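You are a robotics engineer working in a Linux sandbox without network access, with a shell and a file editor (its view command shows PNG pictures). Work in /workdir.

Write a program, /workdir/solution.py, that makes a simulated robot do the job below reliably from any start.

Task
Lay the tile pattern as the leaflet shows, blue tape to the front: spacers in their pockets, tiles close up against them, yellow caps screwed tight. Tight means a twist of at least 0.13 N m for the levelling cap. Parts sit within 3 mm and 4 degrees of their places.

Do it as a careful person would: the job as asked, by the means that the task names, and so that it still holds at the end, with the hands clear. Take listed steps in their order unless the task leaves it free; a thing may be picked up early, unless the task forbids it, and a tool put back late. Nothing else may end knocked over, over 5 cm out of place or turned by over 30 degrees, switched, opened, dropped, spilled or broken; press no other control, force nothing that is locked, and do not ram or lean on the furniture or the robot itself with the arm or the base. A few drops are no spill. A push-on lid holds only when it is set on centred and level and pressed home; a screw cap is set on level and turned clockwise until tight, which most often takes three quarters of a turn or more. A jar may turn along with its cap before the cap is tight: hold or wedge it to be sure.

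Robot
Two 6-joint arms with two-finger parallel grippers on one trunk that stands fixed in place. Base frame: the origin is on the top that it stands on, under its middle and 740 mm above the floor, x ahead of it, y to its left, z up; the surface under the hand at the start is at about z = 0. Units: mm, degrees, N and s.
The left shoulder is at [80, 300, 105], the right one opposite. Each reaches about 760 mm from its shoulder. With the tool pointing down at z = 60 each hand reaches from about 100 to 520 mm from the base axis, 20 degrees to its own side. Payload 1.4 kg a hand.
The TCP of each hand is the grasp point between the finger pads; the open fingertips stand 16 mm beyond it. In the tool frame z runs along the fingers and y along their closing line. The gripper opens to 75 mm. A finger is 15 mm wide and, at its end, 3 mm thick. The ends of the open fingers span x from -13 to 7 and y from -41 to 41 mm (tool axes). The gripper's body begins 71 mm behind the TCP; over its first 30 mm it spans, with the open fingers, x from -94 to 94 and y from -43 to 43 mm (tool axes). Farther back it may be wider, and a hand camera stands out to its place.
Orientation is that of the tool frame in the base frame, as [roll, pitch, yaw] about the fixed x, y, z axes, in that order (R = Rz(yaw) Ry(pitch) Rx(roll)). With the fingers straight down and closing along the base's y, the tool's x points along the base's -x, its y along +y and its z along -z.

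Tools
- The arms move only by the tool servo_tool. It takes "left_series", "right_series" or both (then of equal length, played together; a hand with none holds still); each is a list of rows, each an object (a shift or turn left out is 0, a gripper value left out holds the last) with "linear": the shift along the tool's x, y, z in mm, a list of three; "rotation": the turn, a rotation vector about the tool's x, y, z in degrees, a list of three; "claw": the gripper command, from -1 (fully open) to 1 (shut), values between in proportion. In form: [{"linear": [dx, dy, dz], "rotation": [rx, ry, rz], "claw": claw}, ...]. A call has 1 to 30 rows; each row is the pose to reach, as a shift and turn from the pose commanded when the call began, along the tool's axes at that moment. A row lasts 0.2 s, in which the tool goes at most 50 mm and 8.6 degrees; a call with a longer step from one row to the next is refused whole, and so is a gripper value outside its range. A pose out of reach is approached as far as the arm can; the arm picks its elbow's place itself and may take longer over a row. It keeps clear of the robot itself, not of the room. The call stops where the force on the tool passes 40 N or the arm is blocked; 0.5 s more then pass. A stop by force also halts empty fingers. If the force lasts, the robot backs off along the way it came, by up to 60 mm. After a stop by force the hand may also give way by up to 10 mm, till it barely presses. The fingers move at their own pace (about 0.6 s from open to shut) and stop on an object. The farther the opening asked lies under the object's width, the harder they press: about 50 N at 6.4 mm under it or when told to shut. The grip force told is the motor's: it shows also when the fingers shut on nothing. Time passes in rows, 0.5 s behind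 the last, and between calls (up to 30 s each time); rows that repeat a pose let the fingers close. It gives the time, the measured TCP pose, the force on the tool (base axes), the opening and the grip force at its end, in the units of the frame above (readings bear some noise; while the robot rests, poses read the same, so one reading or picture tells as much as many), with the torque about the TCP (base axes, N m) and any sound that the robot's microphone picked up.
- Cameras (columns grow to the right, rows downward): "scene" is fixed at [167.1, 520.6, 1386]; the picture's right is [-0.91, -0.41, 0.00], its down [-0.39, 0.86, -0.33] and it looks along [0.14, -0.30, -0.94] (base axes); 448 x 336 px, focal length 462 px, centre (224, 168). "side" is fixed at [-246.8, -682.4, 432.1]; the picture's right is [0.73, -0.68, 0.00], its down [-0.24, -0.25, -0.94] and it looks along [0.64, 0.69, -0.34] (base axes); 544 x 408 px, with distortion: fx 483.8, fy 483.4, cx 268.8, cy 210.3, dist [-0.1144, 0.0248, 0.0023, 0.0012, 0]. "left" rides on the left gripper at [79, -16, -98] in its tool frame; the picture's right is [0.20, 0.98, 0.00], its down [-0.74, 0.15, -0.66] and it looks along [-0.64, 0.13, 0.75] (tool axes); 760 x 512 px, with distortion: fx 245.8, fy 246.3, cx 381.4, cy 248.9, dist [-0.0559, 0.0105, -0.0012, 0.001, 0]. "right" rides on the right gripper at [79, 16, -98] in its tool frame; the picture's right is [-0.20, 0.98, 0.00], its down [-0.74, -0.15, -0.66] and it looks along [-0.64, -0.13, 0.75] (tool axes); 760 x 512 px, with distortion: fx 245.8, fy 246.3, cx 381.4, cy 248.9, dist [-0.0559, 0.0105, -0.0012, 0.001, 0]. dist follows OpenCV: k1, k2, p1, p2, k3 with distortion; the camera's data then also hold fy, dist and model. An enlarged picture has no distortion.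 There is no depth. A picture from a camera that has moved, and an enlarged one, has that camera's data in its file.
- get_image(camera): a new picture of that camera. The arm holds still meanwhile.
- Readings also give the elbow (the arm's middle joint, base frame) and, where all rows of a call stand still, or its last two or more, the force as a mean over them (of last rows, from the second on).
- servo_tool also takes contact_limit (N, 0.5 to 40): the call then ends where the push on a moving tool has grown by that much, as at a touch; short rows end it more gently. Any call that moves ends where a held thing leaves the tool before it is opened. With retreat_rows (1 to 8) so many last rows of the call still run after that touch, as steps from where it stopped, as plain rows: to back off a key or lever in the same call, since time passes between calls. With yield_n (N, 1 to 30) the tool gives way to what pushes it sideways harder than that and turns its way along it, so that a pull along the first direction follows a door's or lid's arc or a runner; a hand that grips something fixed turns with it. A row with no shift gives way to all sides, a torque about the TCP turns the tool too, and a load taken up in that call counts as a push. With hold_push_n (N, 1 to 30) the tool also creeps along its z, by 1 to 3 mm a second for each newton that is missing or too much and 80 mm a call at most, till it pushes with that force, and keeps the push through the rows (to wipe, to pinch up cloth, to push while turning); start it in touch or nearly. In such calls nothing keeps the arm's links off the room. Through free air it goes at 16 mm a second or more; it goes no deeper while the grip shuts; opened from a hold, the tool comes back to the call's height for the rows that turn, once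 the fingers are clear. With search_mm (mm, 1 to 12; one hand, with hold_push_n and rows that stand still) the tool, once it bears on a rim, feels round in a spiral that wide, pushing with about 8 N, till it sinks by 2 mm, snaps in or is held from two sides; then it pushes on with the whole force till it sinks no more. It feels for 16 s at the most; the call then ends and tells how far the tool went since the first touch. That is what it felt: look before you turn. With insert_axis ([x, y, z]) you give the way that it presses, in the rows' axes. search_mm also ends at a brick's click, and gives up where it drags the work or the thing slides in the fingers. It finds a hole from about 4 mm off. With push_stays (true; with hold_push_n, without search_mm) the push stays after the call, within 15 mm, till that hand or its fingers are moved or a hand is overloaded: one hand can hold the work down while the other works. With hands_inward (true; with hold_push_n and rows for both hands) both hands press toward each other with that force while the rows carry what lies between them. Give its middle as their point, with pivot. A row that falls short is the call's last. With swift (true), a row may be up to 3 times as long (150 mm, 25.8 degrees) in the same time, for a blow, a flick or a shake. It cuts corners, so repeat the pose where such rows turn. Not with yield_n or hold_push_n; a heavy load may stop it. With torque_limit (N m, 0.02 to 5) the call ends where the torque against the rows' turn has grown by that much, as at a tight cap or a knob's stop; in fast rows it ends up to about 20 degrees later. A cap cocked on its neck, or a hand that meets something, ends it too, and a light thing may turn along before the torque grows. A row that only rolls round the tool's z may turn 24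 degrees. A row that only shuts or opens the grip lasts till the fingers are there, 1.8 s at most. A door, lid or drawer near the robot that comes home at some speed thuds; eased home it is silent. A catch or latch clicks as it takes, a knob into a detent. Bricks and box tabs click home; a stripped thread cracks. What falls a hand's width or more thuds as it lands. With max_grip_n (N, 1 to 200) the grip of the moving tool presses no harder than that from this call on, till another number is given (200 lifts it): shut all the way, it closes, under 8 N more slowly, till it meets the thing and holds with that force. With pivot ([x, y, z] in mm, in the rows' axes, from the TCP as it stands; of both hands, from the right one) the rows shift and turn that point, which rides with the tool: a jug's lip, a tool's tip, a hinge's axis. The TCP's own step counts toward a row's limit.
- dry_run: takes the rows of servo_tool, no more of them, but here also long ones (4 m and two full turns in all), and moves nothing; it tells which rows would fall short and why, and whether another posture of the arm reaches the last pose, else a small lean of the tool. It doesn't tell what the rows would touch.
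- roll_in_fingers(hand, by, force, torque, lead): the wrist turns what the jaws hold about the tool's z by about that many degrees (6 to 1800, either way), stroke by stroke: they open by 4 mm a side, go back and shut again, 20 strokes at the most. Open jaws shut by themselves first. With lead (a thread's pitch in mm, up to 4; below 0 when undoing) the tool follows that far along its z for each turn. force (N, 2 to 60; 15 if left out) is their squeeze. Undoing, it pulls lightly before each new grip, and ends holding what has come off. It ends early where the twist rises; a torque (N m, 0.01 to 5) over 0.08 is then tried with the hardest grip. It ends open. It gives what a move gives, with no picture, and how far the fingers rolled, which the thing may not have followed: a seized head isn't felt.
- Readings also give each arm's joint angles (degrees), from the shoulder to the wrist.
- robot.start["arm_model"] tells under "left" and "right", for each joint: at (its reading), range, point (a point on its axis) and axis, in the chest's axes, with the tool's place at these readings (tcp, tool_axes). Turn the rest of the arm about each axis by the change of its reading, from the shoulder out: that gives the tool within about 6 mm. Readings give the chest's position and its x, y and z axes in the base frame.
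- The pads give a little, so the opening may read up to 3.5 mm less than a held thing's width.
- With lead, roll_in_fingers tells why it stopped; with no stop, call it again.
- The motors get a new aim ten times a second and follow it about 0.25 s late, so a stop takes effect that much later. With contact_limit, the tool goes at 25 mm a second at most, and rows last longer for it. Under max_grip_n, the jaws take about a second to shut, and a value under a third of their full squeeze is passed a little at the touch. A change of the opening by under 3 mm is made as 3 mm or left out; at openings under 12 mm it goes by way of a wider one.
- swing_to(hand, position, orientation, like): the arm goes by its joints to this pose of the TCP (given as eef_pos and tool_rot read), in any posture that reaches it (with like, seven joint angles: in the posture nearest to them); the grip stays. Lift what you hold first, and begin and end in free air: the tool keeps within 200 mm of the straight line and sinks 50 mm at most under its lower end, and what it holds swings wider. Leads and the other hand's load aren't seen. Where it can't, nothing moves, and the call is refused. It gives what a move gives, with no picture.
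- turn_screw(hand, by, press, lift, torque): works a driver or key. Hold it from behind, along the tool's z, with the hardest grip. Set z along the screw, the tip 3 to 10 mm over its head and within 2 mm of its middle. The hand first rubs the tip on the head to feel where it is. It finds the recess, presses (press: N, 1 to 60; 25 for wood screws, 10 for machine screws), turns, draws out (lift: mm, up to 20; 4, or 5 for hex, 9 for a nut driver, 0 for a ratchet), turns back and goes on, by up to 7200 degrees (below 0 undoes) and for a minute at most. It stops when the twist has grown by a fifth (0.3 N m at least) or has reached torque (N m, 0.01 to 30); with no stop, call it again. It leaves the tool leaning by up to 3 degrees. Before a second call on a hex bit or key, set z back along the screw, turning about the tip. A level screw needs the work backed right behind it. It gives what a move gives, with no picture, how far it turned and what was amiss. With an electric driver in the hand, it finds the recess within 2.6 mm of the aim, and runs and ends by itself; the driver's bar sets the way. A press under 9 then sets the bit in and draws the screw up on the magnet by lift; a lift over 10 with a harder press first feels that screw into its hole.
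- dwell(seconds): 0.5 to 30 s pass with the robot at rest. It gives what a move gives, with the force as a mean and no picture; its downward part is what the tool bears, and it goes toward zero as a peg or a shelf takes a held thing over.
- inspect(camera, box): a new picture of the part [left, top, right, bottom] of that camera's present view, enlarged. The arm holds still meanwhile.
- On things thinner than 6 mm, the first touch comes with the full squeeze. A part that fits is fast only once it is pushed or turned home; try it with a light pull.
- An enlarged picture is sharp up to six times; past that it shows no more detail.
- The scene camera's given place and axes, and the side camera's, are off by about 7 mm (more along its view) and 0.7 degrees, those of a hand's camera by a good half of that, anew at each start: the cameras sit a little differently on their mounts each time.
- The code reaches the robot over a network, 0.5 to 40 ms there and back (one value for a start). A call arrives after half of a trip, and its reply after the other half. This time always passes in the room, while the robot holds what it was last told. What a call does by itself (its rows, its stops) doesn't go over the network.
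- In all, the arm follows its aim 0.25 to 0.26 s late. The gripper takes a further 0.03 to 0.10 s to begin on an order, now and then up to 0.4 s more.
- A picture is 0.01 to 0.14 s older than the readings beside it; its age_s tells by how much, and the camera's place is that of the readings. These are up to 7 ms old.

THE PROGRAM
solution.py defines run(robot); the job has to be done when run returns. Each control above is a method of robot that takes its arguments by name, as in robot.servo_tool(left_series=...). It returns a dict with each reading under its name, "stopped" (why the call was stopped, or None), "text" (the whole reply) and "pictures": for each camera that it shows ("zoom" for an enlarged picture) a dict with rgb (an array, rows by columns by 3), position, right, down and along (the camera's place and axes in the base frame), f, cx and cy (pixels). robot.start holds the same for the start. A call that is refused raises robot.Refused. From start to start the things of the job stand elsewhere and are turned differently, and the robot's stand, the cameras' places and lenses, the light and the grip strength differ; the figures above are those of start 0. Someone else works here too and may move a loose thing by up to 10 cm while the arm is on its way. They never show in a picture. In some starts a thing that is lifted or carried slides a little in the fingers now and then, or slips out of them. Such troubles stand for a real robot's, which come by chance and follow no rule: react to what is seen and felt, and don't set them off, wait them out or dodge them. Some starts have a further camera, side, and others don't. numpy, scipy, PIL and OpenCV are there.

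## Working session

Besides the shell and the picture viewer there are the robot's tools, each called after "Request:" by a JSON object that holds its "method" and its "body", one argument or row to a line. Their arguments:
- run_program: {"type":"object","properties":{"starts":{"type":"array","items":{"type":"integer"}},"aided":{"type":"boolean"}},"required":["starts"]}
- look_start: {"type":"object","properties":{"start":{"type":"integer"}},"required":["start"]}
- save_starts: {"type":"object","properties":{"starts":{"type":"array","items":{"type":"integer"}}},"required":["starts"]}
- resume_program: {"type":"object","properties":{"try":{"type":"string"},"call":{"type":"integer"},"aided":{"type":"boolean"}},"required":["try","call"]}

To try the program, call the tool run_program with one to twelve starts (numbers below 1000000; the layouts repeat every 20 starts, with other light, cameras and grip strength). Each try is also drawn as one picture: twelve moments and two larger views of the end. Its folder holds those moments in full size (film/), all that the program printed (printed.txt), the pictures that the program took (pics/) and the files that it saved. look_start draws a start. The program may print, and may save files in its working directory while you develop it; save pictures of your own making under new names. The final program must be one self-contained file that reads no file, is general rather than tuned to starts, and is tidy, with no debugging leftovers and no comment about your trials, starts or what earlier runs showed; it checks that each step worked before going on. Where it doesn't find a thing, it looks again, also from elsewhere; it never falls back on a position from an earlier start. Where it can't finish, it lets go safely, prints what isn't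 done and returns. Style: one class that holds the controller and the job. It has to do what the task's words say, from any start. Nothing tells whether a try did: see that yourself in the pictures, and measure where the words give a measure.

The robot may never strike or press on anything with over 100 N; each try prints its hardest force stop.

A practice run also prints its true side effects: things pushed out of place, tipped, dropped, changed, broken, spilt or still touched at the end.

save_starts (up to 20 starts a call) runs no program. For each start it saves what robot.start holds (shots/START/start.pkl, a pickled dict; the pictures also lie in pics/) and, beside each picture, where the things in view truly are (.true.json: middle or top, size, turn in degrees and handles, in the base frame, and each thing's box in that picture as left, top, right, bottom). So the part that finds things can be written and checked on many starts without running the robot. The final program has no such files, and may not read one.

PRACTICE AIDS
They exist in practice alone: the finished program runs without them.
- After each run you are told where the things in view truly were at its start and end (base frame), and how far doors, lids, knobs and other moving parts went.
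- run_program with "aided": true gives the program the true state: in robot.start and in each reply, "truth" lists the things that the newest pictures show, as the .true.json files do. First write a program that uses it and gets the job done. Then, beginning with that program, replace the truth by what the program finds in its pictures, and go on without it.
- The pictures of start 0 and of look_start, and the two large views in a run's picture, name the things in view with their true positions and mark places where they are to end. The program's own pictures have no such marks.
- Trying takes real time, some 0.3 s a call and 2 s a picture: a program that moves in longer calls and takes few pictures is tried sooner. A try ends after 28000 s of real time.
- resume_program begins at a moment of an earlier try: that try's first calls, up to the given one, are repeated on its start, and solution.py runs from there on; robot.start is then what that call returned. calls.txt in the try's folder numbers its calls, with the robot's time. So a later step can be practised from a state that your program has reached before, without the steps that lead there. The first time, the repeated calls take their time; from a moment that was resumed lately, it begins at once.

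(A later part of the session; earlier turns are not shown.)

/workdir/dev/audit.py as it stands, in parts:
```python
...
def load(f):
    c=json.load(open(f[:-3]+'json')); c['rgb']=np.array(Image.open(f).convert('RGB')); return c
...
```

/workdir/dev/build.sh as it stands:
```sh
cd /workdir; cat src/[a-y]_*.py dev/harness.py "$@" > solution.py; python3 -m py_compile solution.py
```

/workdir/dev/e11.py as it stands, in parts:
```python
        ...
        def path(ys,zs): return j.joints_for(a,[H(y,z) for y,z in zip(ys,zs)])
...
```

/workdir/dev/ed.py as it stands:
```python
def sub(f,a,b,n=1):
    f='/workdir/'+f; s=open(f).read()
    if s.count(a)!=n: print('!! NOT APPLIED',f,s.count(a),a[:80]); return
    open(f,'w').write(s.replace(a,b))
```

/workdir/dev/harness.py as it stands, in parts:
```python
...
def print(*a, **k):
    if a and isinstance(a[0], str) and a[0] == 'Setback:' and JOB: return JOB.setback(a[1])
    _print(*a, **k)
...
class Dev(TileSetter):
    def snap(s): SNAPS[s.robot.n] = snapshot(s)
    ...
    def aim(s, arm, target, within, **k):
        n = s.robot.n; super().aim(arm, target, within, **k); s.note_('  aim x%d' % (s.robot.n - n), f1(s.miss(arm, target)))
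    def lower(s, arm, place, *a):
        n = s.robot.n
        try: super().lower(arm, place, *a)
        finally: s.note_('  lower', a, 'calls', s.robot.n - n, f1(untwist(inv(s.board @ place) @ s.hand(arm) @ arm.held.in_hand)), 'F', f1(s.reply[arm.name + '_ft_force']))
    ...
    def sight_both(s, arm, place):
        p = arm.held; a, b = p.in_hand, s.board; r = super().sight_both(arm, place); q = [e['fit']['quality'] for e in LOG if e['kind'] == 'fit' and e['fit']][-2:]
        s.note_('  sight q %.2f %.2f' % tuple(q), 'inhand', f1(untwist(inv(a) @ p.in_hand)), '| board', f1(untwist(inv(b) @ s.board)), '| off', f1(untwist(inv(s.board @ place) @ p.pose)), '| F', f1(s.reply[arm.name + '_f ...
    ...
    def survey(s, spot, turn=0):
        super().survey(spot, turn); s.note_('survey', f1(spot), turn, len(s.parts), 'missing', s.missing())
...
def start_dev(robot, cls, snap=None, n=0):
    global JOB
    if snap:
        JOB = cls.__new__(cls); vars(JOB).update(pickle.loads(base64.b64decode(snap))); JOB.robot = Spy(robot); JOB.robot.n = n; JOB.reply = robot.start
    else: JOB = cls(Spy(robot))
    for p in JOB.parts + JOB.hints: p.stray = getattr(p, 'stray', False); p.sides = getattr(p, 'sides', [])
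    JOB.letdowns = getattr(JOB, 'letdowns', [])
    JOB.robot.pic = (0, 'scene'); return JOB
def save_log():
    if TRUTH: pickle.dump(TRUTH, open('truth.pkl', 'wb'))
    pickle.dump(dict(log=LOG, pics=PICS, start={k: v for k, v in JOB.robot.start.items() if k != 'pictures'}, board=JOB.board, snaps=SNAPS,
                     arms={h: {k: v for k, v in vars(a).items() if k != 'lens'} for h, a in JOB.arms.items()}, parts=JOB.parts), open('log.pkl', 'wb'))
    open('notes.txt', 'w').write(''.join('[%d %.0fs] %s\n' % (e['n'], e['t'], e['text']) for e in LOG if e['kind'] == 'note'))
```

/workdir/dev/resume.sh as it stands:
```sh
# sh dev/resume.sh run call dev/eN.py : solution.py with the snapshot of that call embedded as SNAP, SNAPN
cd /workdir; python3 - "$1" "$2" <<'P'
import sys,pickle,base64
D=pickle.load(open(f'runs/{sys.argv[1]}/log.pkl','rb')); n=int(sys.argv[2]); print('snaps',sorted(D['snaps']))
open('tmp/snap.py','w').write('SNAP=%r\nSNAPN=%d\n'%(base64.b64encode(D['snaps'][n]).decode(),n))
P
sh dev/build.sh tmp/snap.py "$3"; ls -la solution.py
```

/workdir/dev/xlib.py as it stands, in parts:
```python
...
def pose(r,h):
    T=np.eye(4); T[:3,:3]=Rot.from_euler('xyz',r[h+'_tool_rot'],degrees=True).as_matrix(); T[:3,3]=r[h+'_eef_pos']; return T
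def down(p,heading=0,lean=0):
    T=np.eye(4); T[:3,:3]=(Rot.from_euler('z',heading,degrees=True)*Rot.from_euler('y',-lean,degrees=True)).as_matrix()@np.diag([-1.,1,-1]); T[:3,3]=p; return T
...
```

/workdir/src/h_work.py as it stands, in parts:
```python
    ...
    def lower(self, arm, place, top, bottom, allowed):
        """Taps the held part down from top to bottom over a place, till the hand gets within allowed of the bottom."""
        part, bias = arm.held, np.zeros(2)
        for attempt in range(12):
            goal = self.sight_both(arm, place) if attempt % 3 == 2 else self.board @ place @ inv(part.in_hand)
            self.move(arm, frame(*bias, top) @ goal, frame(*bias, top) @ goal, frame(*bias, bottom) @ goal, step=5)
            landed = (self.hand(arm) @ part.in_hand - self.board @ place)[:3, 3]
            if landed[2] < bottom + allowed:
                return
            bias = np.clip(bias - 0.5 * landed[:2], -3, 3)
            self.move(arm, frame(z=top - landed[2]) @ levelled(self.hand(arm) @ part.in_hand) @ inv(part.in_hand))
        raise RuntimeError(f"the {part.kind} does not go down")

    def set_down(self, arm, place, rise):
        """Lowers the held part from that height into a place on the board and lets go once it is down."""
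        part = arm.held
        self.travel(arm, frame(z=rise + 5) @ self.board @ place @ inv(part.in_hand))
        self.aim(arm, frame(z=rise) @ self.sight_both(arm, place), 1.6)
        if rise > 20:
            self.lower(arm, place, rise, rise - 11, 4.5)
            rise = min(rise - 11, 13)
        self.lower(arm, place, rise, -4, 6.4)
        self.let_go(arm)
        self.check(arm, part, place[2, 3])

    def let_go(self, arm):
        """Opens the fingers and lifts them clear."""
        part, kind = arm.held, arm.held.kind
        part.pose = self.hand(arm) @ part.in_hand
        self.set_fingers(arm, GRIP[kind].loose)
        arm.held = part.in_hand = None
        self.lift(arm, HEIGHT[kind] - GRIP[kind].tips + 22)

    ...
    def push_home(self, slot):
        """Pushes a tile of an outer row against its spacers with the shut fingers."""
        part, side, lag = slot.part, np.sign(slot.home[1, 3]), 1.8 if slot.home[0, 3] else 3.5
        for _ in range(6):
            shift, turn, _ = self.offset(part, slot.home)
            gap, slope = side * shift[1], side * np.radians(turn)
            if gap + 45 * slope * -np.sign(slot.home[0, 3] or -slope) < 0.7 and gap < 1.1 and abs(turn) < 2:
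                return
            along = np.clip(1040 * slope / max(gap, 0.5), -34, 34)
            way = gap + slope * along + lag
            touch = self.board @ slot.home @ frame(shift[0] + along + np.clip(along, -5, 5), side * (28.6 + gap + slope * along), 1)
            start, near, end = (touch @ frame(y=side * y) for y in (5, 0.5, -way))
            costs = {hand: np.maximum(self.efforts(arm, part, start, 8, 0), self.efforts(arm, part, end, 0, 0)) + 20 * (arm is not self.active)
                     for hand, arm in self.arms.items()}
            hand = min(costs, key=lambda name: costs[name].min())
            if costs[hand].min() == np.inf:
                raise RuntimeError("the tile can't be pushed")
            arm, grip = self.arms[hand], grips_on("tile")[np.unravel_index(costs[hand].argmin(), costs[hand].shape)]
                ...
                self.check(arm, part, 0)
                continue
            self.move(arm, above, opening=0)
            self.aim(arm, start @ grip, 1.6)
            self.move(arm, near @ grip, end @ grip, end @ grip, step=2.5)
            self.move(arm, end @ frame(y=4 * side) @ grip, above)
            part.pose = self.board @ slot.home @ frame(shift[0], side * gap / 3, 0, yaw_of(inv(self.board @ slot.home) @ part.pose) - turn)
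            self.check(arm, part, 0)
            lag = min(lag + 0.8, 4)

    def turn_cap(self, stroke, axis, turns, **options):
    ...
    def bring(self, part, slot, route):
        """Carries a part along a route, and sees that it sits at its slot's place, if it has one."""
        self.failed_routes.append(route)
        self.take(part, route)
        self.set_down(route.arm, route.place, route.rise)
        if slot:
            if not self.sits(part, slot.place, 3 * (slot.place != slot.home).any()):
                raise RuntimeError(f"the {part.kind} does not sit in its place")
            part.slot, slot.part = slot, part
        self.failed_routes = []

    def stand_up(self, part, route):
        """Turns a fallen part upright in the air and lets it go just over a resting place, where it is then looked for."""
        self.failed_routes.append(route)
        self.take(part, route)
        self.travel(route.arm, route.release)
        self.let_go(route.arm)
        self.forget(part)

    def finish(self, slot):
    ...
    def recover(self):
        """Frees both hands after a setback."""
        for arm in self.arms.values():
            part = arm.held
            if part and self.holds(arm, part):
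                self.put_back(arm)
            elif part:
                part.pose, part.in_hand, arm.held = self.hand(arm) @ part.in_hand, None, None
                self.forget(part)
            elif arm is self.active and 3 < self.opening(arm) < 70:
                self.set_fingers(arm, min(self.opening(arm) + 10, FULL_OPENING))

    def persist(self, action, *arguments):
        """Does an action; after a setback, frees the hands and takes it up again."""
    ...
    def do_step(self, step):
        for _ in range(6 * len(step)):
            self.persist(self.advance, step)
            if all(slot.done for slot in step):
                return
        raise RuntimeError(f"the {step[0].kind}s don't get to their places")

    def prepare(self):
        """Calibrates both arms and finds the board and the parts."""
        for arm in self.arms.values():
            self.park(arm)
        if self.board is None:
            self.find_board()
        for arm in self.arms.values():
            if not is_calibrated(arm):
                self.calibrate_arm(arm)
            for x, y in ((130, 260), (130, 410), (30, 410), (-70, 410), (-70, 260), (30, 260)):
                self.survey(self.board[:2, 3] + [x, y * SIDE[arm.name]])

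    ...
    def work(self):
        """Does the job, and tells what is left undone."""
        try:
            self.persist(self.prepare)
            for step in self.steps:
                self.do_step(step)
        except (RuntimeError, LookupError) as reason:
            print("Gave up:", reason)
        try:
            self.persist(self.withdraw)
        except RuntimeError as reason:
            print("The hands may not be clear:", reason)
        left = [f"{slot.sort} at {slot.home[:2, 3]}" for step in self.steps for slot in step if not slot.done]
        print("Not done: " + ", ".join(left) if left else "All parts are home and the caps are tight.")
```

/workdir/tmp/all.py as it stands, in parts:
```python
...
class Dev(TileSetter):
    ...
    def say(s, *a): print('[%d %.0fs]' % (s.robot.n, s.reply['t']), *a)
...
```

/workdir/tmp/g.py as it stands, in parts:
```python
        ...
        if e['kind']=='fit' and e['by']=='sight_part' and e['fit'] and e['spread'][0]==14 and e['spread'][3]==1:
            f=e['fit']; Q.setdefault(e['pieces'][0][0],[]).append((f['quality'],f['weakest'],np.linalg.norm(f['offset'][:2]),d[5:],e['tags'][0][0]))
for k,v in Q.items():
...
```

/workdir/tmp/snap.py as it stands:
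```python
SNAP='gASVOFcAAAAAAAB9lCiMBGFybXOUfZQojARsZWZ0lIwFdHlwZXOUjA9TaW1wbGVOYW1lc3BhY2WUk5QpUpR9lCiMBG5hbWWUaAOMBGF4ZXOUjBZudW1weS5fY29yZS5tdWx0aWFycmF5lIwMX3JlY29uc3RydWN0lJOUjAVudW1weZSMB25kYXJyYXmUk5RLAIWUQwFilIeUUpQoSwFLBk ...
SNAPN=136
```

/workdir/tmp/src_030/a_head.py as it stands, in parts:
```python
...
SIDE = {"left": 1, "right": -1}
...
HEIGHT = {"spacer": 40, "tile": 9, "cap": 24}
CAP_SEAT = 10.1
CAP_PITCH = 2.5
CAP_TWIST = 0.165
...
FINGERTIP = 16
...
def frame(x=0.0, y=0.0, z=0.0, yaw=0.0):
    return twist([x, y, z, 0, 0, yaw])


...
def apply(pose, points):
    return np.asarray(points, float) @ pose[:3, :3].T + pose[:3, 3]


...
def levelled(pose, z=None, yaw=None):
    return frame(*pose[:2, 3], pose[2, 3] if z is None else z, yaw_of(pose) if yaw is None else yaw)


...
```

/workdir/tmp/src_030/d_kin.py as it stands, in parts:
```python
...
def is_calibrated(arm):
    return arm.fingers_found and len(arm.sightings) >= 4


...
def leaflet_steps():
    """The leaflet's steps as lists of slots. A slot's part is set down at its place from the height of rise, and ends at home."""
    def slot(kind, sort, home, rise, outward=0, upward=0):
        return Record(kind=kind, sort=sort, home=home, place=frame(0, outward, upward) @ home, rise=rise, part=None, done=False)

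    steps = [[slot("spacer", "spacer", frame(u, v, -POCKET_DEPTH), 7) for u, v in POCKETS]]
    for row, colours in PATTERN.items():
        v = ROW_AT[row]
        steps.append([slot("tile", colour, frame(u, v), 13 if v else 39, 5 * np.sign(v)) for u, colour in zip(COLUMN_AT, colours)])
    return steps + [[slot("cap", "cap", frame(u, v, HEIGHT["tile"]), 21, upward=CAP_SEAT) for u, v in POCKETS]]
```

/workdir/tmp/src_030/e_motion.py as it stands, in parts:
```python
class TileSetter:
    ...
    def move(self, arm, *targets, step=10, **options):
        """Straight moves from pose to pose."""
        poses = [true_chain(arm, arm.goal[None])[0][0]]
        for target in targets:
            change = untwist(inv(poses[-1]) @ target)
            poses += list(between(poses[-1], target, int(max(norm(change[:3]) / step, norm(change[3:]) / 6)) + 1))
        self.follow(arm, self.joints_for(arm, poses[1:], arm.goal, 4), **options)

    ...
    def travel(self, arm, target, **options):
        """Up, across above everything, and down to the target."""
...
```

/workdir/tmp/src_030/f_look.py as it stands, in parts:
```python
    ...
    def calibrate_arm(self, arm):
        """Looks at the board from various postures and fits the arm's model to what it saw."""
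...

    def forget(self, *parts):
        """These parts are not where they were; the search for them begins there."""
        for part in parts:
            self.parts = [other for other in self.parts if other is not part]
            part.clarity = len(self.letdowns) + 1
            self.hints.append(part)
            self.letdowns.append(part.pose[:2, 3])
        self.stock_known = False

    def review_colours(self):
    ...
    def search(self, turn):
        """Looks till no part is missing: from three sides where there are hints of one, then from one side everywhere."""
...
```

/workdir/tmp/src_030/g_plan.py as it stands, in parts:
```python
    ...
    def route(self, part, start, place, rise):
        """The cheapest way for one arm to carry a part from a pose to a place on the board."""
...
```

```bash
cd /workdir && sed -i "s/f\['weakest'\]/f.get('weakest',-1)/" tmp/g.py && python3 tmp/g.py
```

```text
020_start202 left frame shift at (450,400): [-1.   1.7  1.2] yaw -0.1
020_start204 left frame shift at (450,400): [ 1.9 -4.4 -1.6] yaw -0.3
020_start206 left frame shift at (450,400): [ 2.4 -6.1 -1.9] yaw -0.7
020_start208 left frame shift at (450,400): [ 0.4  0.6 -1.5] yaw 0.1
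020_start212 left frame shift at (450,400): [-2.   8.7  1.1] yaw 1.4
020_start216 left frame shift at (450,400): [ 0.3  2.8 -0.8] yaw 0.7
022_start305 left frame shift at (450,400): [-0.   3.7 -1. ] yaw 1.1
022_start307 left frame shift at (450,400): [-0.6  2.5 -0.7] yaw 0.3
022_start310 left frame shift at (450,400): [ 0.9  1.8 -1.5] yaw 0.6
022_start313 left frame shift at (450,400): [ 0. -0.  0.] yaw -0.0
022_start314 left frame shift at (450,400): [ 2.7 -6.3 -2.5] yaw -0.7
022_start315 left frame shift at (450,400): [-1.3  8.5 -1.4] yaw 1.3
032_start402 left frame shift at (450,400): [-1.   1.   1.9] yaw -0.0
032_start403 left frame shift at (450,400): [-1.2  6.4 -0.4] yaw 1.0
032_start408 left frame shift at (450,400): [-0.1  3.1 -1.3] yaw 0.6
032_start512 left frame shift at (450,400): [-1.4  7.9 -1.5] yaw 1.3
032_start515 left frame shift at (450,400): [-1.9 10.5 -0.7] yaw 1.7
032_start516 left frame shift at (450,400): [-0.1  4.7 -1.5] yaw 0.8
032_start522 left frame shift at (450,400): [-0.5  1.5  0.2] yaw 0.1
032_start538 left frame shift at (450,400): [-7.9 31.2 -2. ] yaw 4.2
spacer 94 q pct [0.03, 0.07, 0.33, 0.61, 0.72] off pct [ 1.8  3.9 11.3 19.1]
   q 0.03 weak 0.03 off 15.8 032_start516 64
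   q 0.05 weak -1.00 off 19.1 020_start202 103
   q 0.07 weak -1.00 off 15.6 022_start307 77
   q 0.09 weak 0.08 off 10.1 032_start538 85
   q 0.11 weak -1.00 off 8.5 022_start310 92
   q 0.45 weak -1.00 off 1.8 020_start208 85
   q 0.47 weak 0.35 off 1.0 032_start538 136
   q 0.50 weak -1.00 off 3.6 020_start216 79
   q 0.54 weak 0.37 off 3.1 032_start516 116
tile 192 q pct [0.3, 0.49, 0.6, 0.62, 0.75] off pct [ 2.   5.7  7.7 14.6]
   q 0.30 weak 0.20 off 8.0 032_start538 216
   q 0.36 weak 0.05 off 14.6 032_start538 150
   q 0.43 weak 0.29 off 5.6 032_start538 202
   q 0.47 weak 0.43 off 2.4 032_start408 157
   q 0.50 weak -1.00 off 2.0 022_start310 359
   q 0.53 weak -1.00 off 0.5 022_start305 171
   q 0.56 weak -1.00 off 7.6 022_start314 166
   q 0.58 weak -1.00 off 1.6 020_start206 189
   q 0.59 weak 0.42 off 0.9 032_start403 193
cap 93 q pct [0.04, 0.05, 0.68, 0.71, 0.78] off pct [ 1.9  3.5  8.8 18.6]
   q 0.04 weak 0.04 off 14.6 032_start408 429
   q 0.04 weak -1.00 off 13.8 022_start315 676
   q 0.05 weak -1.00 off 18.6 020_start212 358
   q 0.07 weak 0.05 off 1.0 032_start522 663
   q 0.67 weak -1.00 off 0.7 020_start208 376
   q 0.68 weak 0.62 off 7.2 032_start515 567
   q 0.68 weak -1.00 off 1.2 020_start208 533
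   q 0.70 weak 0.65 off 2.6 032_start408 354
   q 0.71 weak 0.67 off 1.4 032_start522 571
```

```bash
cd /workdir
cat > tmp/ch1.py <<'E'
import sys; sys.path.insert(0,'dev')
import ed,glob
def where(a):
    fs=[f for f in glob.glob('src/*.py') if a in open(f).read()]
    assert len(fs)==1,(a,fs); return fs[0]
def sub(a,b): ed.sub(where(a),a,b)
sub('''        for arm in self.arms.values():
            if not is_calibrated(arm):
                self.calibrate_arm(arm)
            for x, y in ((130, 260), (130, 410), (30, 410), (-70, 410), (-70, 260), (30, 260)):
                self.survey(self.board[:2, 3] + [x, y * SIDE[arm.name]])
''','''        for arm in self.arms.values():
            if not is_calibrated(arm):
                self.calibrate_arm(arm)
        for side in (-1, 1):
            for x, y in ((130, 260), (130, 410), (30, 410), (-70, 410), (-70, 260), (30, 260)):
                self.survey(self.board[:2, 3] + [x, side * y])
''')
sub('''        """Calibrates both arms and finds the board and the parts."""''','''        """Finds the board, calibrates both arms on it, and then finds the parts."""''')
sub('''    def set_down(self, arm, place, rise):
        """Lowers the held part from that height into a place on the board and lets go once it is down."""
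        part = arm.held
        self.travel(arm, frame(z=rise + 5) @ self.board @ place @ inv(part.in_hand))
        self.aim(arm, frame(z=rise) @ self.sight_both(arm, place), 1.6)
        if rise > 20:
            self.lower(arm, place, rise, rise - 11, 4.5)
            rise = min(rise - 11, 13)
        self.lower(arm, place, rise, -4, 6.4)
''','''    def set_down(self, arm, place, rise, press):
        """Lowers the held part from that height into a place on the board, aiming press beyond it, and lets go once it is down."""
        part = arm.held
        approach = OVER_STEMS if part.kind == "tile" else rise
        self.travel(arm, frame(z=approach + 5) @ levelled(self.board, self.level) @ place @ inv(part.in_hand))
        if approach > rise:
            self.move(arm, frame(z=rise + 5) @ self.sight_both(arm, place))
        self.aim(arm, frame(z=rise) @ self.sight_both(arm, place), 1.6)
        if rise > 20:
            self.lower(arm, place, rise, rise - 11, 4.5)
            rise = min(rise - 11, 13)
        tips_below = max(-apply(inv(part.in_hand), [7, 0, FINGERTIP])[2], 0)
        self.lower(arm, place, rise, tips_below - press, press + 2.4)
''')
sub('''        self.set_down(route.arm, route.place, route.rise)
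''','''        self.set_down(route.arm, route.place, route.rise, 4 if slot else 0)
''')
sub('''CAP_SEAT = 10.1
''','''OVER_STEMS = 39
CAP_SEAT = 10.1
''')
sub('''13 if v else 39, 5''','''13 if v else OVER_STEMS, 5''')
sub('''        """Pushes a tile of an outer row against its spacers with the shut fingers."""
        part, side, lag = slot.part, np.sign(slot.home[1, 3]), 1.8 if slot.home[0, 3] else 3.5
''','''        """Pushes a tile of an outer row against its spacers with the shut fingers; if it jams, at the end that lags."""
        part, side = slot.part, np.sign(slot.home[1, 3])
        lag, last_gap = 1.8 if slot.home[0, 3] else 3.5, np.inf
''')
sub('''            along = np.clip(1040 * slope / max(gap, 0.5), -34, 34)
''','''            jammed = gap > last_gap - 0.5 and abs(turn) > 1
            along = 34 * np.sign(slope) if jammed else np.clip(1040 * slope / max(gap, 0.5), -34, 34)
''')
sub('''            lag = min(lag + 0.8, 4)
''','''            lag, last_gap = min(lag + 0.8, 4), gap
''')
sub('''    def forget(self, *parts):
        """These parts are not where they were; the search for them begins there."""
        for part in parts:
            self.parts = [other for other in self.parts if other is not part]
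            part.clarity = len(self.letdowns) + 1
            self.hints.append(part)
            self.letdowns.append(part.pose[:2, 3])
        self.stock_known = False
''','''    def forget(self, *parts, dropped=False):
        """These parts are not where they were, or were dropped there; the search for them begins there."""
        for part in parts:
            self.parts = [other for other in self.parts if other is not part]
            part.clarity = len(self.hints) + 1
            self.hints.append(part)
            if not dropped:
                self.letdowns.append(part.pose[:2, 3])
        self.stock_known = False
''')
sub('''        self.let_go(route.arm)
        self.forget(part)
''','''        self.let_go(route.arm)
        self.forget(part, dropped=True)
''')
sub('''None, None
                self.forget(part)
''','''None, None
                self.forget(part, dropped=True)
''')
sub('''        except (RuntimeError, LookupError) as reason:
            print("Gave up:", reason)''','''        except Exception as reason:
            print("Gave up:", reason)''')
E
python3 tmp/ch1.py && diff -r src tmp/src_030 | grep -c '^[<>]'; cat dev/mock.py | head -60
cat > tmp/lv.py <<'E'
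import sys,pickle,numpy as np,glob,re
np.set_printoptions(precision=1,suppress=True,linewidth=200)
out=[]
for d in sorted(glob.glob('runs/0[23]*')):
    if not re.search(r'runs/(020|022|032)',d): continue
    L=pickle.load(open(d+'/log.pkl','rb')); snap=pickle.loads(L['snaps'][min(L['snaps'])]); level=snap['level']; view=None; prev=None
    for e in L['log']:
        if e['kind']=='view':
            if view is None or e['tag'][1]!='zoom': prev=view
            view=e
        if e['kind']=='fit' and e['by']=='sight_board' and e['fit'] and e['fit']['quality']>.4 and view['held'] and not (prev and prev['held']):
            out.append((e['fit']['pose'][2,3]-level,e['fit']['pose'][2,3]-e['guess'][2,3],d[5:],view['tag'][0]))
a=np.array([o[:2] for o in out]); print(len(a)); print(np.percentile(a,[0,1,5,50,95,99,100],axis=0).T)
print([o for o in out if abs(o[0])>4])
E
python3 tmp/lv.py
```

```text
47
# python3 dev/mock.py run call 'code' : runs code on a snapshot with an ideal robot and ideal vision (catches python errors)
import sys,pickle,base64,glob,os
os.chdir('/workdir')
src=''.join(open(f).read() for f in sorted(glob.glob('src/[a-y]_*.py')))+open('dev/harness.py').read()
exec(compile(src,'all','exec')); open('tmp/all.py','w').write(src)
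D=pickle.load(open(glob.glob(f'runs/{sys.argv[1]}')[0]+'/log.pkl','rb')); n=int(sys.argv[2]) or max(D['snaps'])
class Mock:
    class Refused(Exception): pass
    def __init__(s): s.start={}; s.t=0
    def bind(s,j):
        s.j=j; s.cmd={h:a.command.copy() for h,a in j.arms.items()}; s.q={h:a.motors.copy() for h,a in j.arms.items()}; s.w={h:75. for h in j.arms}; s.c=dict(s.w); s.sag={h:a.sag.copy() for h,a in j.arms.items()}; j.reply=s.rep()
    def rep(s,**k):
        r=dict(t=s.t,stopped=None,text='',pictures={})
        for h,a in s.j.arms.items():
            P=chain(a,s.q[h][None])[0][0]; q=np.zeros(7); q[JOINTS]=s.q[h]
            r.update({h+'_eef_pos':P[:3,3],h+'_tool_rot':Rotation.from_matrix(P[:3,:3]).as_euler('xyz',degrees=True),h+'_joint angles':q.round(1),h+'_gripper_width':s.w[h],h+'_ft_force':np.zeros(3),h+'_ft_torque':np.array([0,0,.25*(getattr(s,'grip',0)==40 and s.w[h]<30)]),h+'_grip_force':0})
        r.update(k); return r
    def servo_tool(s,**k):
        s.grip=k.get('max_grip_n',getattr(s,'grip',0))
        for h,a in s.j.arms.items():
            rows=k.get(h+'_series')
            if not rows: continue
            assert 1<=len(rows)<=30
            c0=s.cmd[h]; last=np.eye(4)
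            for row in rows:
                T=twist(np.r_[row.get('linear',[0]*3),row.get('rotation',[0]*3)]); d=untwist(inv(last)@T); last=T
                pace=3 if k.get('swift') else 1; assert norm(d[:3])<=50*pace and (norm(d[3:])<=8.6*pace or norm(d[3:5])<1e-6 and norm(d[3:])<=24),d
                s.cmd[h]=c0@T; q,room=solve(a,s.cmd[h][None],s.q[h]+s.sag[h],chain); q=q[0]-s.sag[h]
                s.q[h]=np.clip(s.q[h],q-FRICTION,q+FRICTION); s.t+=.2
                if 'claw' in row: s.c[h]=(1-row['claw'])*37.5
            tcp=s.j.hand(a)[:3,3]; near=[GRIP[p.kind].width-1.5 for p in sorted(s.j.parts,key=lambda p:-p.pose[2,3]) if p is a.held or norm(p.pose[:2,3]-tcp[:2])<14 and tcp[2]-p.pose[2,3]<HEIGHT[p.kind]+16]
            s.w[h]=max([s.c[h]]+near[:1])
        s.t+=.5; return s.rep()
    def pic(s): return dict(rgb=np.zeros((512,760,3)),f=246,cx=380,cy=256)
    def get_image(s,camera): return s.rep(pictures={camera:s.pic()})
    def inspect(s,camera,box): assert 0<=box[0]<box[2]<=760 and 0<=box[1]<box[3]<=512,box; return s.rep(pictures={'zoom':s.pic()})
    def dwell(s,seconds): s.t+=seconds; return s.rep()
    def roll_in_fingers(s,**k): s.t+=10; return s.rep(text='tight')
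def _locate(views,pieces,guess,offsets,grain,spread,blockers=(),**k):
    assert np.asarray(offsets).shape[1]==6 and len(spread)==6
    return Record(pose=guess,offset=np.zeros(6),quality=.8,seen=100,doubt=np.ones(6)*.1,merit=3)
def polish(views,pieces,fit,*a,**k): return fit
def glaze_hues(v,p): return np.array([1,-1.])
m=Mock(); j=start_dev(m,Dev,base64.b64encode(D['snaps'][n]),n); m.bind(j)
if not hasattr(j,'stock_known'):
    j.stock_known=True; j.failed_routes=[]; old=j.steps; j.steps=leaflet_steps()
    for a,b in zip(sum(old,[]),sum(j.steps,[])):
        if a.part: b.part=a.part; b.done=True; a.part.slot=b
    for a in j.arms.values(): a.fingers_found=True
j.letdowns=getattr(j,'letdowns',[])
for p in j.parts: p.sides=[]
try: exec(sys.argv[3])
finally:
    if len(sys.argv)>4: print(''.join('[%d %.0fs] %s\n' % (e['n'], e['t'], e['text']) for e in LOG if e['kind'] == 'note' and sys.argv[4] in e['text']))
    print('end t %.0f calls %d cpu %.0f'%(m.t,j.robot.n,time.process_time()))
394
[[-6.6 -1.8 -0.6  0.4  1.7  2.3  3.3]
 [-7.8 -3.2 -1.2  0.2  1.6  2.9 13.5]]
[(np.float64(-5.928316302986204), np.float64(-4.716889967456069), '020_start202', 140), (np.float64(-5.925842396853739), np.float64(-4.714416061323604), '020_start202', 140), (np.float64(-6.555117512186278), np.float64(-7.792486368910264), '032_start522', 122)]
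```

```bash
cd /workdir && python3 - <<'E'
import sys; sys.path.insert(0,'dev'); import ed
ed.sub('src/h_work.py','''            self.move(arm, frame(z=rise + 5) @ self.sight_both(arm, place))
''','''            goal = self.sight_both(arm, place)
            self.move(arm, frame(z=approach + 5) @ goal, frame(z=rise + 5) @ goal)
''')
E
python3 - <<'E'
import pickle
for r in ('032_start516','032_start403'): print(sorted(pickle.load(open(f'/workdir/runs/{r}/log.pkl','rb'))['snaps']))
E
cd /workdir; (timeout 500 python3 dev/mock.py 032_start403 77 '
for st in j.steps[:4]:
    if not all(s.done for s in st): j.do_step(st)
' bring 2>&1 | tail -22)
```

```text
[62, 68, 84, 97, 113, 144, 159, 174, 183, 199, 215, 229, 245, 258, 273, 279, 289, 305, 319, 336, 377, 408, 424, 433, 449, 513, 530, 591, 606, 667, 686]
[77, 96, 110, 125, 138, 152, 174, 190, 207, 223, 238, 256, 272, 298, 313, 347, 366, 372, 388, 400, 416, 436, 452, 458, 477, 490, 505, 565, 580, 643, 658, 717, 733]
[77 0s] bring spacer 499.9 -234.1 right cost 3 lean 0 to 110.0 -80.0 0.0 RELAY
[91 21s] bring spacer 339.0 -242.0 right cost 1 lean 0 to 55.0 -80.0 0.0 RELAY
[104 38s] bring spacer 284.0 7.6 left cost 3 lean 0 to -52.0 -27.0 -4.0 
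[118 57s] bring spacer 282.7 62.6 left cost 1 lean 0 to -52.0 27.0 -4.0 
[131 70s] bring spacer 408.3 -230.0 right cost 3 lean 0 to 52.0 -27.0 -4.0 
[146 98s] bring spacer 249.6 -232.1 right cost 17 lean 16 to 52.0 27.0 -4.0 
[159 115s] bring green 461.6 377.9 left cost 3 lean 0 to -104.0 0.0 0.0 
[175 142s] bring red 248.1 504.0 left cost 5 lean 4 to 104.0 0.0 0.0 
[191 167s] bring cream 457.7 507.8 left cost 1 lean 0 to 0.0 0.0 0.0 
[207 192s] bring green 251.7 370.9 left cost 1 lean 0 to -104.0 59.0 0.0 
[237 229s] bring cream 471.1 -135.0 right cost 15 lean 12 to 104.0 59.0 0.0 
[266 263s] bring red 354.0 505.9 left cost 3 lean 0 to 0.0 59.0 0.0 
[296 301s] bring red 356.5 371.3 left cost 1 lean 0 to -104.0 -59.0 0.0 
[326 338s] bring cream 367.7 -136.1 right cost 3 lean 0 to 104.0 -59.0 0.0 
[355 372s] bring green 262.5 -136.7 left cost 11 lean 8 to 0.0 -59.0 0.0 

end t 409 calls 384 cpu 19
```

```bash
cd /workdir && cat > dev/e15.py <<'E'
def run(robot):
    j=start_dev(robot,Dev,SNAP,SNAPN)
    try:
        j.do_step(j.steps[3]); j.persist(j.withdraw); j.say('end')
    except Exception: print(traceback.format_exc()[-900:])
    finally: save_log()
E
sh dev/resume.sh 032_start516 377 dev/e15.py
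```

```text
snaps [62, 68, 84, 97, 113, 144, 159, 174, 183, 199, 215, 229, 245, 258, 273, 279, 289, 305, 319, 336, 377, 408, 424, 433, 449, 513, 530, 591, 606, 667, 686]
-rw-r--r-- 1 agent agent 127054 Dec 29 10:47 solution.py
```

Request:
{"method": "resume_program", "body": {
  "try": "032_start516",
  "call": 377,
  "aided": true
}}

```text
start 516: the program ran to its end; ended at 828 s after 60 calls; force stops 0; side effects: none; picture: runs/033_start516/film.png
truly, at the start (base frame, mm): backer board middle [340.0, 33.0, 23.0], turned 96.0 degrees; glazed tile middle [370.0, 425.0, 23.0], turned -90.0 degrees; glazed tile middle [265.0, 295.0, 23.0], turned -90.0 degrees; glazed tile middle [370.0, -215.0, 23.0], turned -90.0 degrees; glazed tile middle [475.0, 295.0, 23.0], turned -90.0 degrees; glazed tile middle [475.0, -215.0, 23.0], turned -90.0 degrees; glazed tile middle [265.0, 425.0, 23.0], turned -90.0 degrees; glazed tile middle [265.0, -215.0, 23.0], turned -90.0 degrees; glazed tile middle [370.0, 295.0, 23.0], turned -90.0 degrees; glazed tile middle [475.0, 425.0, 23.0], turned -90.0 degrees; levelling spacer middle [250.0, -310.0, 32.0], turned -90.0 degrees; levelling spacer middle [330.0, -310.0, 32.0], turned -90.0 degrees; levelling spacer middle [410.0, -310.0, 32.0], turned -90.0 degrees; levelling spacer middle [510.0, -319.0, 32.0], turned -96.0 degrees; levelling cap middle [250.0, -372.0, 24.0], turned -90.0 degrees; levelling cap middle [330.0, -372.0, 24.0], turned -90.0 degrees
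truly, at the end (base frame, mm): backer board middle [340.0, 33.0, 23.0], turned 96.0 degrees; glazed tile middle [329.0, 137.0, 29.0], turned -84.0 degrees; glazed tile middle [394.0, 38.0, 29.0], turned -84.0 degrees; glazed tile middle [274.0, 130.0, 29.0], turned -83.0 degrees; glazed tile middle [298.0, -76.0, 29.0], turned -84.0 degrees; glazed tile middle [339.0, 33.0, 29.0], turned 96.0 degrees; glazed tile middle [406.0, -65.0, 29.0], turned 96.0 degrees; glazed tile middle [351.0, -70.0, 29.0], turned -84.0 degrees; glazed tile middle [286.0, 27.0, 29.0], turned -84.0 degrees; glazed tile middle [382.0, 141.0, 29.0], turned 96.0 degrees; levelling spacer middle [319.0, -22.0, 41.0], turned 6.0 degrees; levelling spacer middle [372.0, -16.0, 41.0], turned 5.0 degrees; levelling spacer middle [307.0, 82.0, 41.0], turned 6.0 degrees; levelling spacer middle [361.0, 87.0, 41.0], turned -174.0 degrees; levelling cap middle [250.0, -372.0, 24.0], turned -90.0 degrees; levelling cap middle [330.0, -372.0, 24.0], turned -90.0 degrees
[437 828s] end
```

```bash
cd /workdir; cut -c1-190 runs/033_start516/notes.txt; ls runs | tail -3; diff -r tmp/src_030 src
```

```text
[379 713s]   aim x1 -1.0 0.2 -0.6 0.1 0.0 0.1
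[383 716s]   check q 0.62 0.79 -103.9 -58.3 -0.1 0.1 -0.1 177.8
[388 726s]   aim x4 -0.3 0.6 -0.4 -0.2 -0.2 -0.1
[392 729s]   check q 0.64 0.74 -104.4 -56.4 0.0 0.0 0.0 -180.0
[394 734s]   aim x1 1.4 -0.2 0.3 0.2 0.0 0.0
[398 737s]   check q 0.62 0.76 -104.5 -55.3 -0.1 -0.1 0.1 -179.8
[400 742s]   aim x1 -0.4 -0.2 -0.2 0.0 0.1 0.0
[404 745s]   check q 0.43 0.68 -105.3 -55.5 0.9 -0.1 -0.1 -179.9
[408 758s]   check q 0.60 0.76 -105.1 -54.8 -0.4 -0.3 -0.1 179.9
[412 771s]   check q 0.67 0.68 -105.6 -54.9 0.0 0.4 -0.0 -179.8
[412 771s]   done -0.8 -0.5 0.0 0.1 0.0
[412 771s] bring green 252.2 299.1 left cost 3 lean 0 to 0.0 -59.0 0.0 
[416 787s]   aim x1 -0.7 1.0 -0.0 0.1 -0.1 0.1
[417 788s]   took; seen off 2.5 -2.7 -2.8 0.1 -0.3 0.9 width 49.2
[420 792s]   sight q 0.79 0.78 inhand -0.8 0.1 0.1 -0.0 -0.3 -0.2 | board 0.5 0.1 0.3 0.3 -0.4 -0.1 | off -2.8 0.9 42.5 0.4 0.2 -0.1 | F 4.3 -4.5 0.5
[423 799s]   sight q 0.80 0.80 inhand 0.0 -0.0 0.0 0.0 -0.0 0.0 | board 0.4 1.1 -0.3 0.1 -0.0 -0.3 | off 0.4 -1.5 17.8 0.2 -0.1 0.5 | F 3.1 -1.4 -0.6
[424 805s]   aim x1 -0.2 -0.7 0.6 0.1 -0.1 -0.1
[425 806s]   lower (13, -4, 6.4) calls 1 -0.2 -0.2 -0.0 -0.2 0.5 0.2 F 1.6 -1.8 3.8
[429 809s]   check q 0.49 0.71 -0.8 -58.8 0.2 0.0 0.2 -0.1
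[431 816s]   aim x1 0.4 0.7 -1.2 0.0 0.2 0.2
[435 819s]   check q 0.52 0.69 -0.7 -54.1 0.2 -0.0 0.2 -0.3
[435 819s]   done -0.3 -0.0 0.0 -0.1 0.0
032_start522
032_start538
033_start516
diff -r tmp/src_030/a_head.py src/a_head.py
32a33
> OVER_STEMS = 39
diff -r tmp/src_030/d_kin.py src/d_kin.py
155c155
<         steps.append([slot("tile", colour, frame(u, v), 13 if v else 39, 5 * np.sign(v)) for u, colour in zip(COLUMN_AT, colours)])
---
>         steps.append([slot("tile", colour, frame(u, v), 13 if v else OVER_STEMS, 5 * np.sign(v)) for u, colour in zip(COLUMN_AT, colours)])
diff -r tmp/src_030/f_look.py src/f_look.py
145,146c145,146
<     def forget(self, *parts):
<         """These parts are not where they were; the search for them begins there."""
---
>     def forget(self, *parts, dropped=False):
>         """These parts are not where they were, or were dropped there; the search for them begins there."""
149c149
<             part.clarity = len(self.letdowns) + 1
---
>             part.clarity = len(self.hints) + 1
151c151,152
<             self.letdowns.append(part.pose[:2, 3])
---
>             if not dropped:
>                 self.letdowns.append(part.pose[:2, 3])
diff -r tmp/src_030/h_work.py src/h_work.py
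49,50c49,50
<     def set_down(self, arm, place, rise):
<         """Lowers the held part from that height into a place on the board and lets go once it is down."""
---
>     def set_down(self, arm, place, rise, press):
>         """Lowers the held part from that height into a place on the board, aiming press beyond it, and lets go once it is down."""
52c52,56
<         self.travel(arm, frame(z=rise + 5) @ self.board @ place @ inv(part.in_hand))
---
>         approach = OVER_STEMS if part.kind == "tile" else rise
>         self.travel(arm, frame(z=approach + 5) @ levelled(self.board, self.level) @ place @ inv(part.in_hand))
>         if approach > rise:
>             goal = self.sight_both(arm, place)
>             self.move(arm, frame(z=approach + 5) @ goal, frame(z=rise + 5) @ goal)
57c61,62
<         self.lower(arm, place, rise, -4, 6.4)
---
>         tips_below = max(-apply(inv(part.in_hand), [7, 0, FINGERTIP])[2], 0)
>         self.lower(arm, place, rise, tips_below - press, press + 2.4)
96,97c101,103
<         """Pushes a tile of an outer row against its spacers with the shut fingers."""
<         part, side, lag = slot.part, np.sign(slot.home[1, 3]), 1.8 if slot.home[0, 3] else 3.5
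---
>         """Pushes a tile of an outer row against its spacers with the shut fingers; if it jams, at the end that lags."""
>         part, side = slot.part, np.sign(slot.home[1, 3])
>         lag, last_gap = 1.8 if slot.home[0, 3] else 3.5, np.inf
103c109,110
<             along = np.clip(1040 * slope / max(gap, 0.5), -34, 34)
---
>             jammed = gap > last_gap - 0.5 and abs(turn) > 1
>             along = 34 * np.sign(slope) if jammed else np.clip(1040 * slope / max(gap, 0.5), -34, 34)
124c131
<             lag = min(lag + 0.8, 4)
---
>             lag, last_gap = min(lag + 0.8, 4), gap
196c203
<         self.set_down(route.arm, route.place, route.rise)
---
>         self.set_down(route.arm, route.place, route.rise, 4 if slot else 0)
209c216
<         self.forget(part)
---
>         self.forget(part, dropped=True)
239c246
<                 self.forget(part)
---
>                 self.forget(part, dropped=True)
275c282
<         """Calibrates both arms and finds the board and the parts."""
---
>         """Finds the board, calibrates both arms on it, and then finds the parts."""
282a290
>         for side in (-1, 1):
284c292
<                 self.survey(self.board[:2, 3] + [x, y * SIDE[arm.name]])
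---
>                 self.survey(self.board[:2, 3] + [x, side * y])
297c305
<         except (RuntimeError, LookupError) as reason:
---
>         except Exception as reason:
```

```bash
cd /workdir && cat src/[a-z]_*.py > solution.py && python3 -m py_compile solution.py && cp solution.py tmp/solution_034.py && rm -rf tmp/src_034 && cp -r src tmp/src_034 && wc -l solution.py && (python3 -m pyflakes solution.py 2>/dev/null || true)
```

```text
1645 solution.py
```

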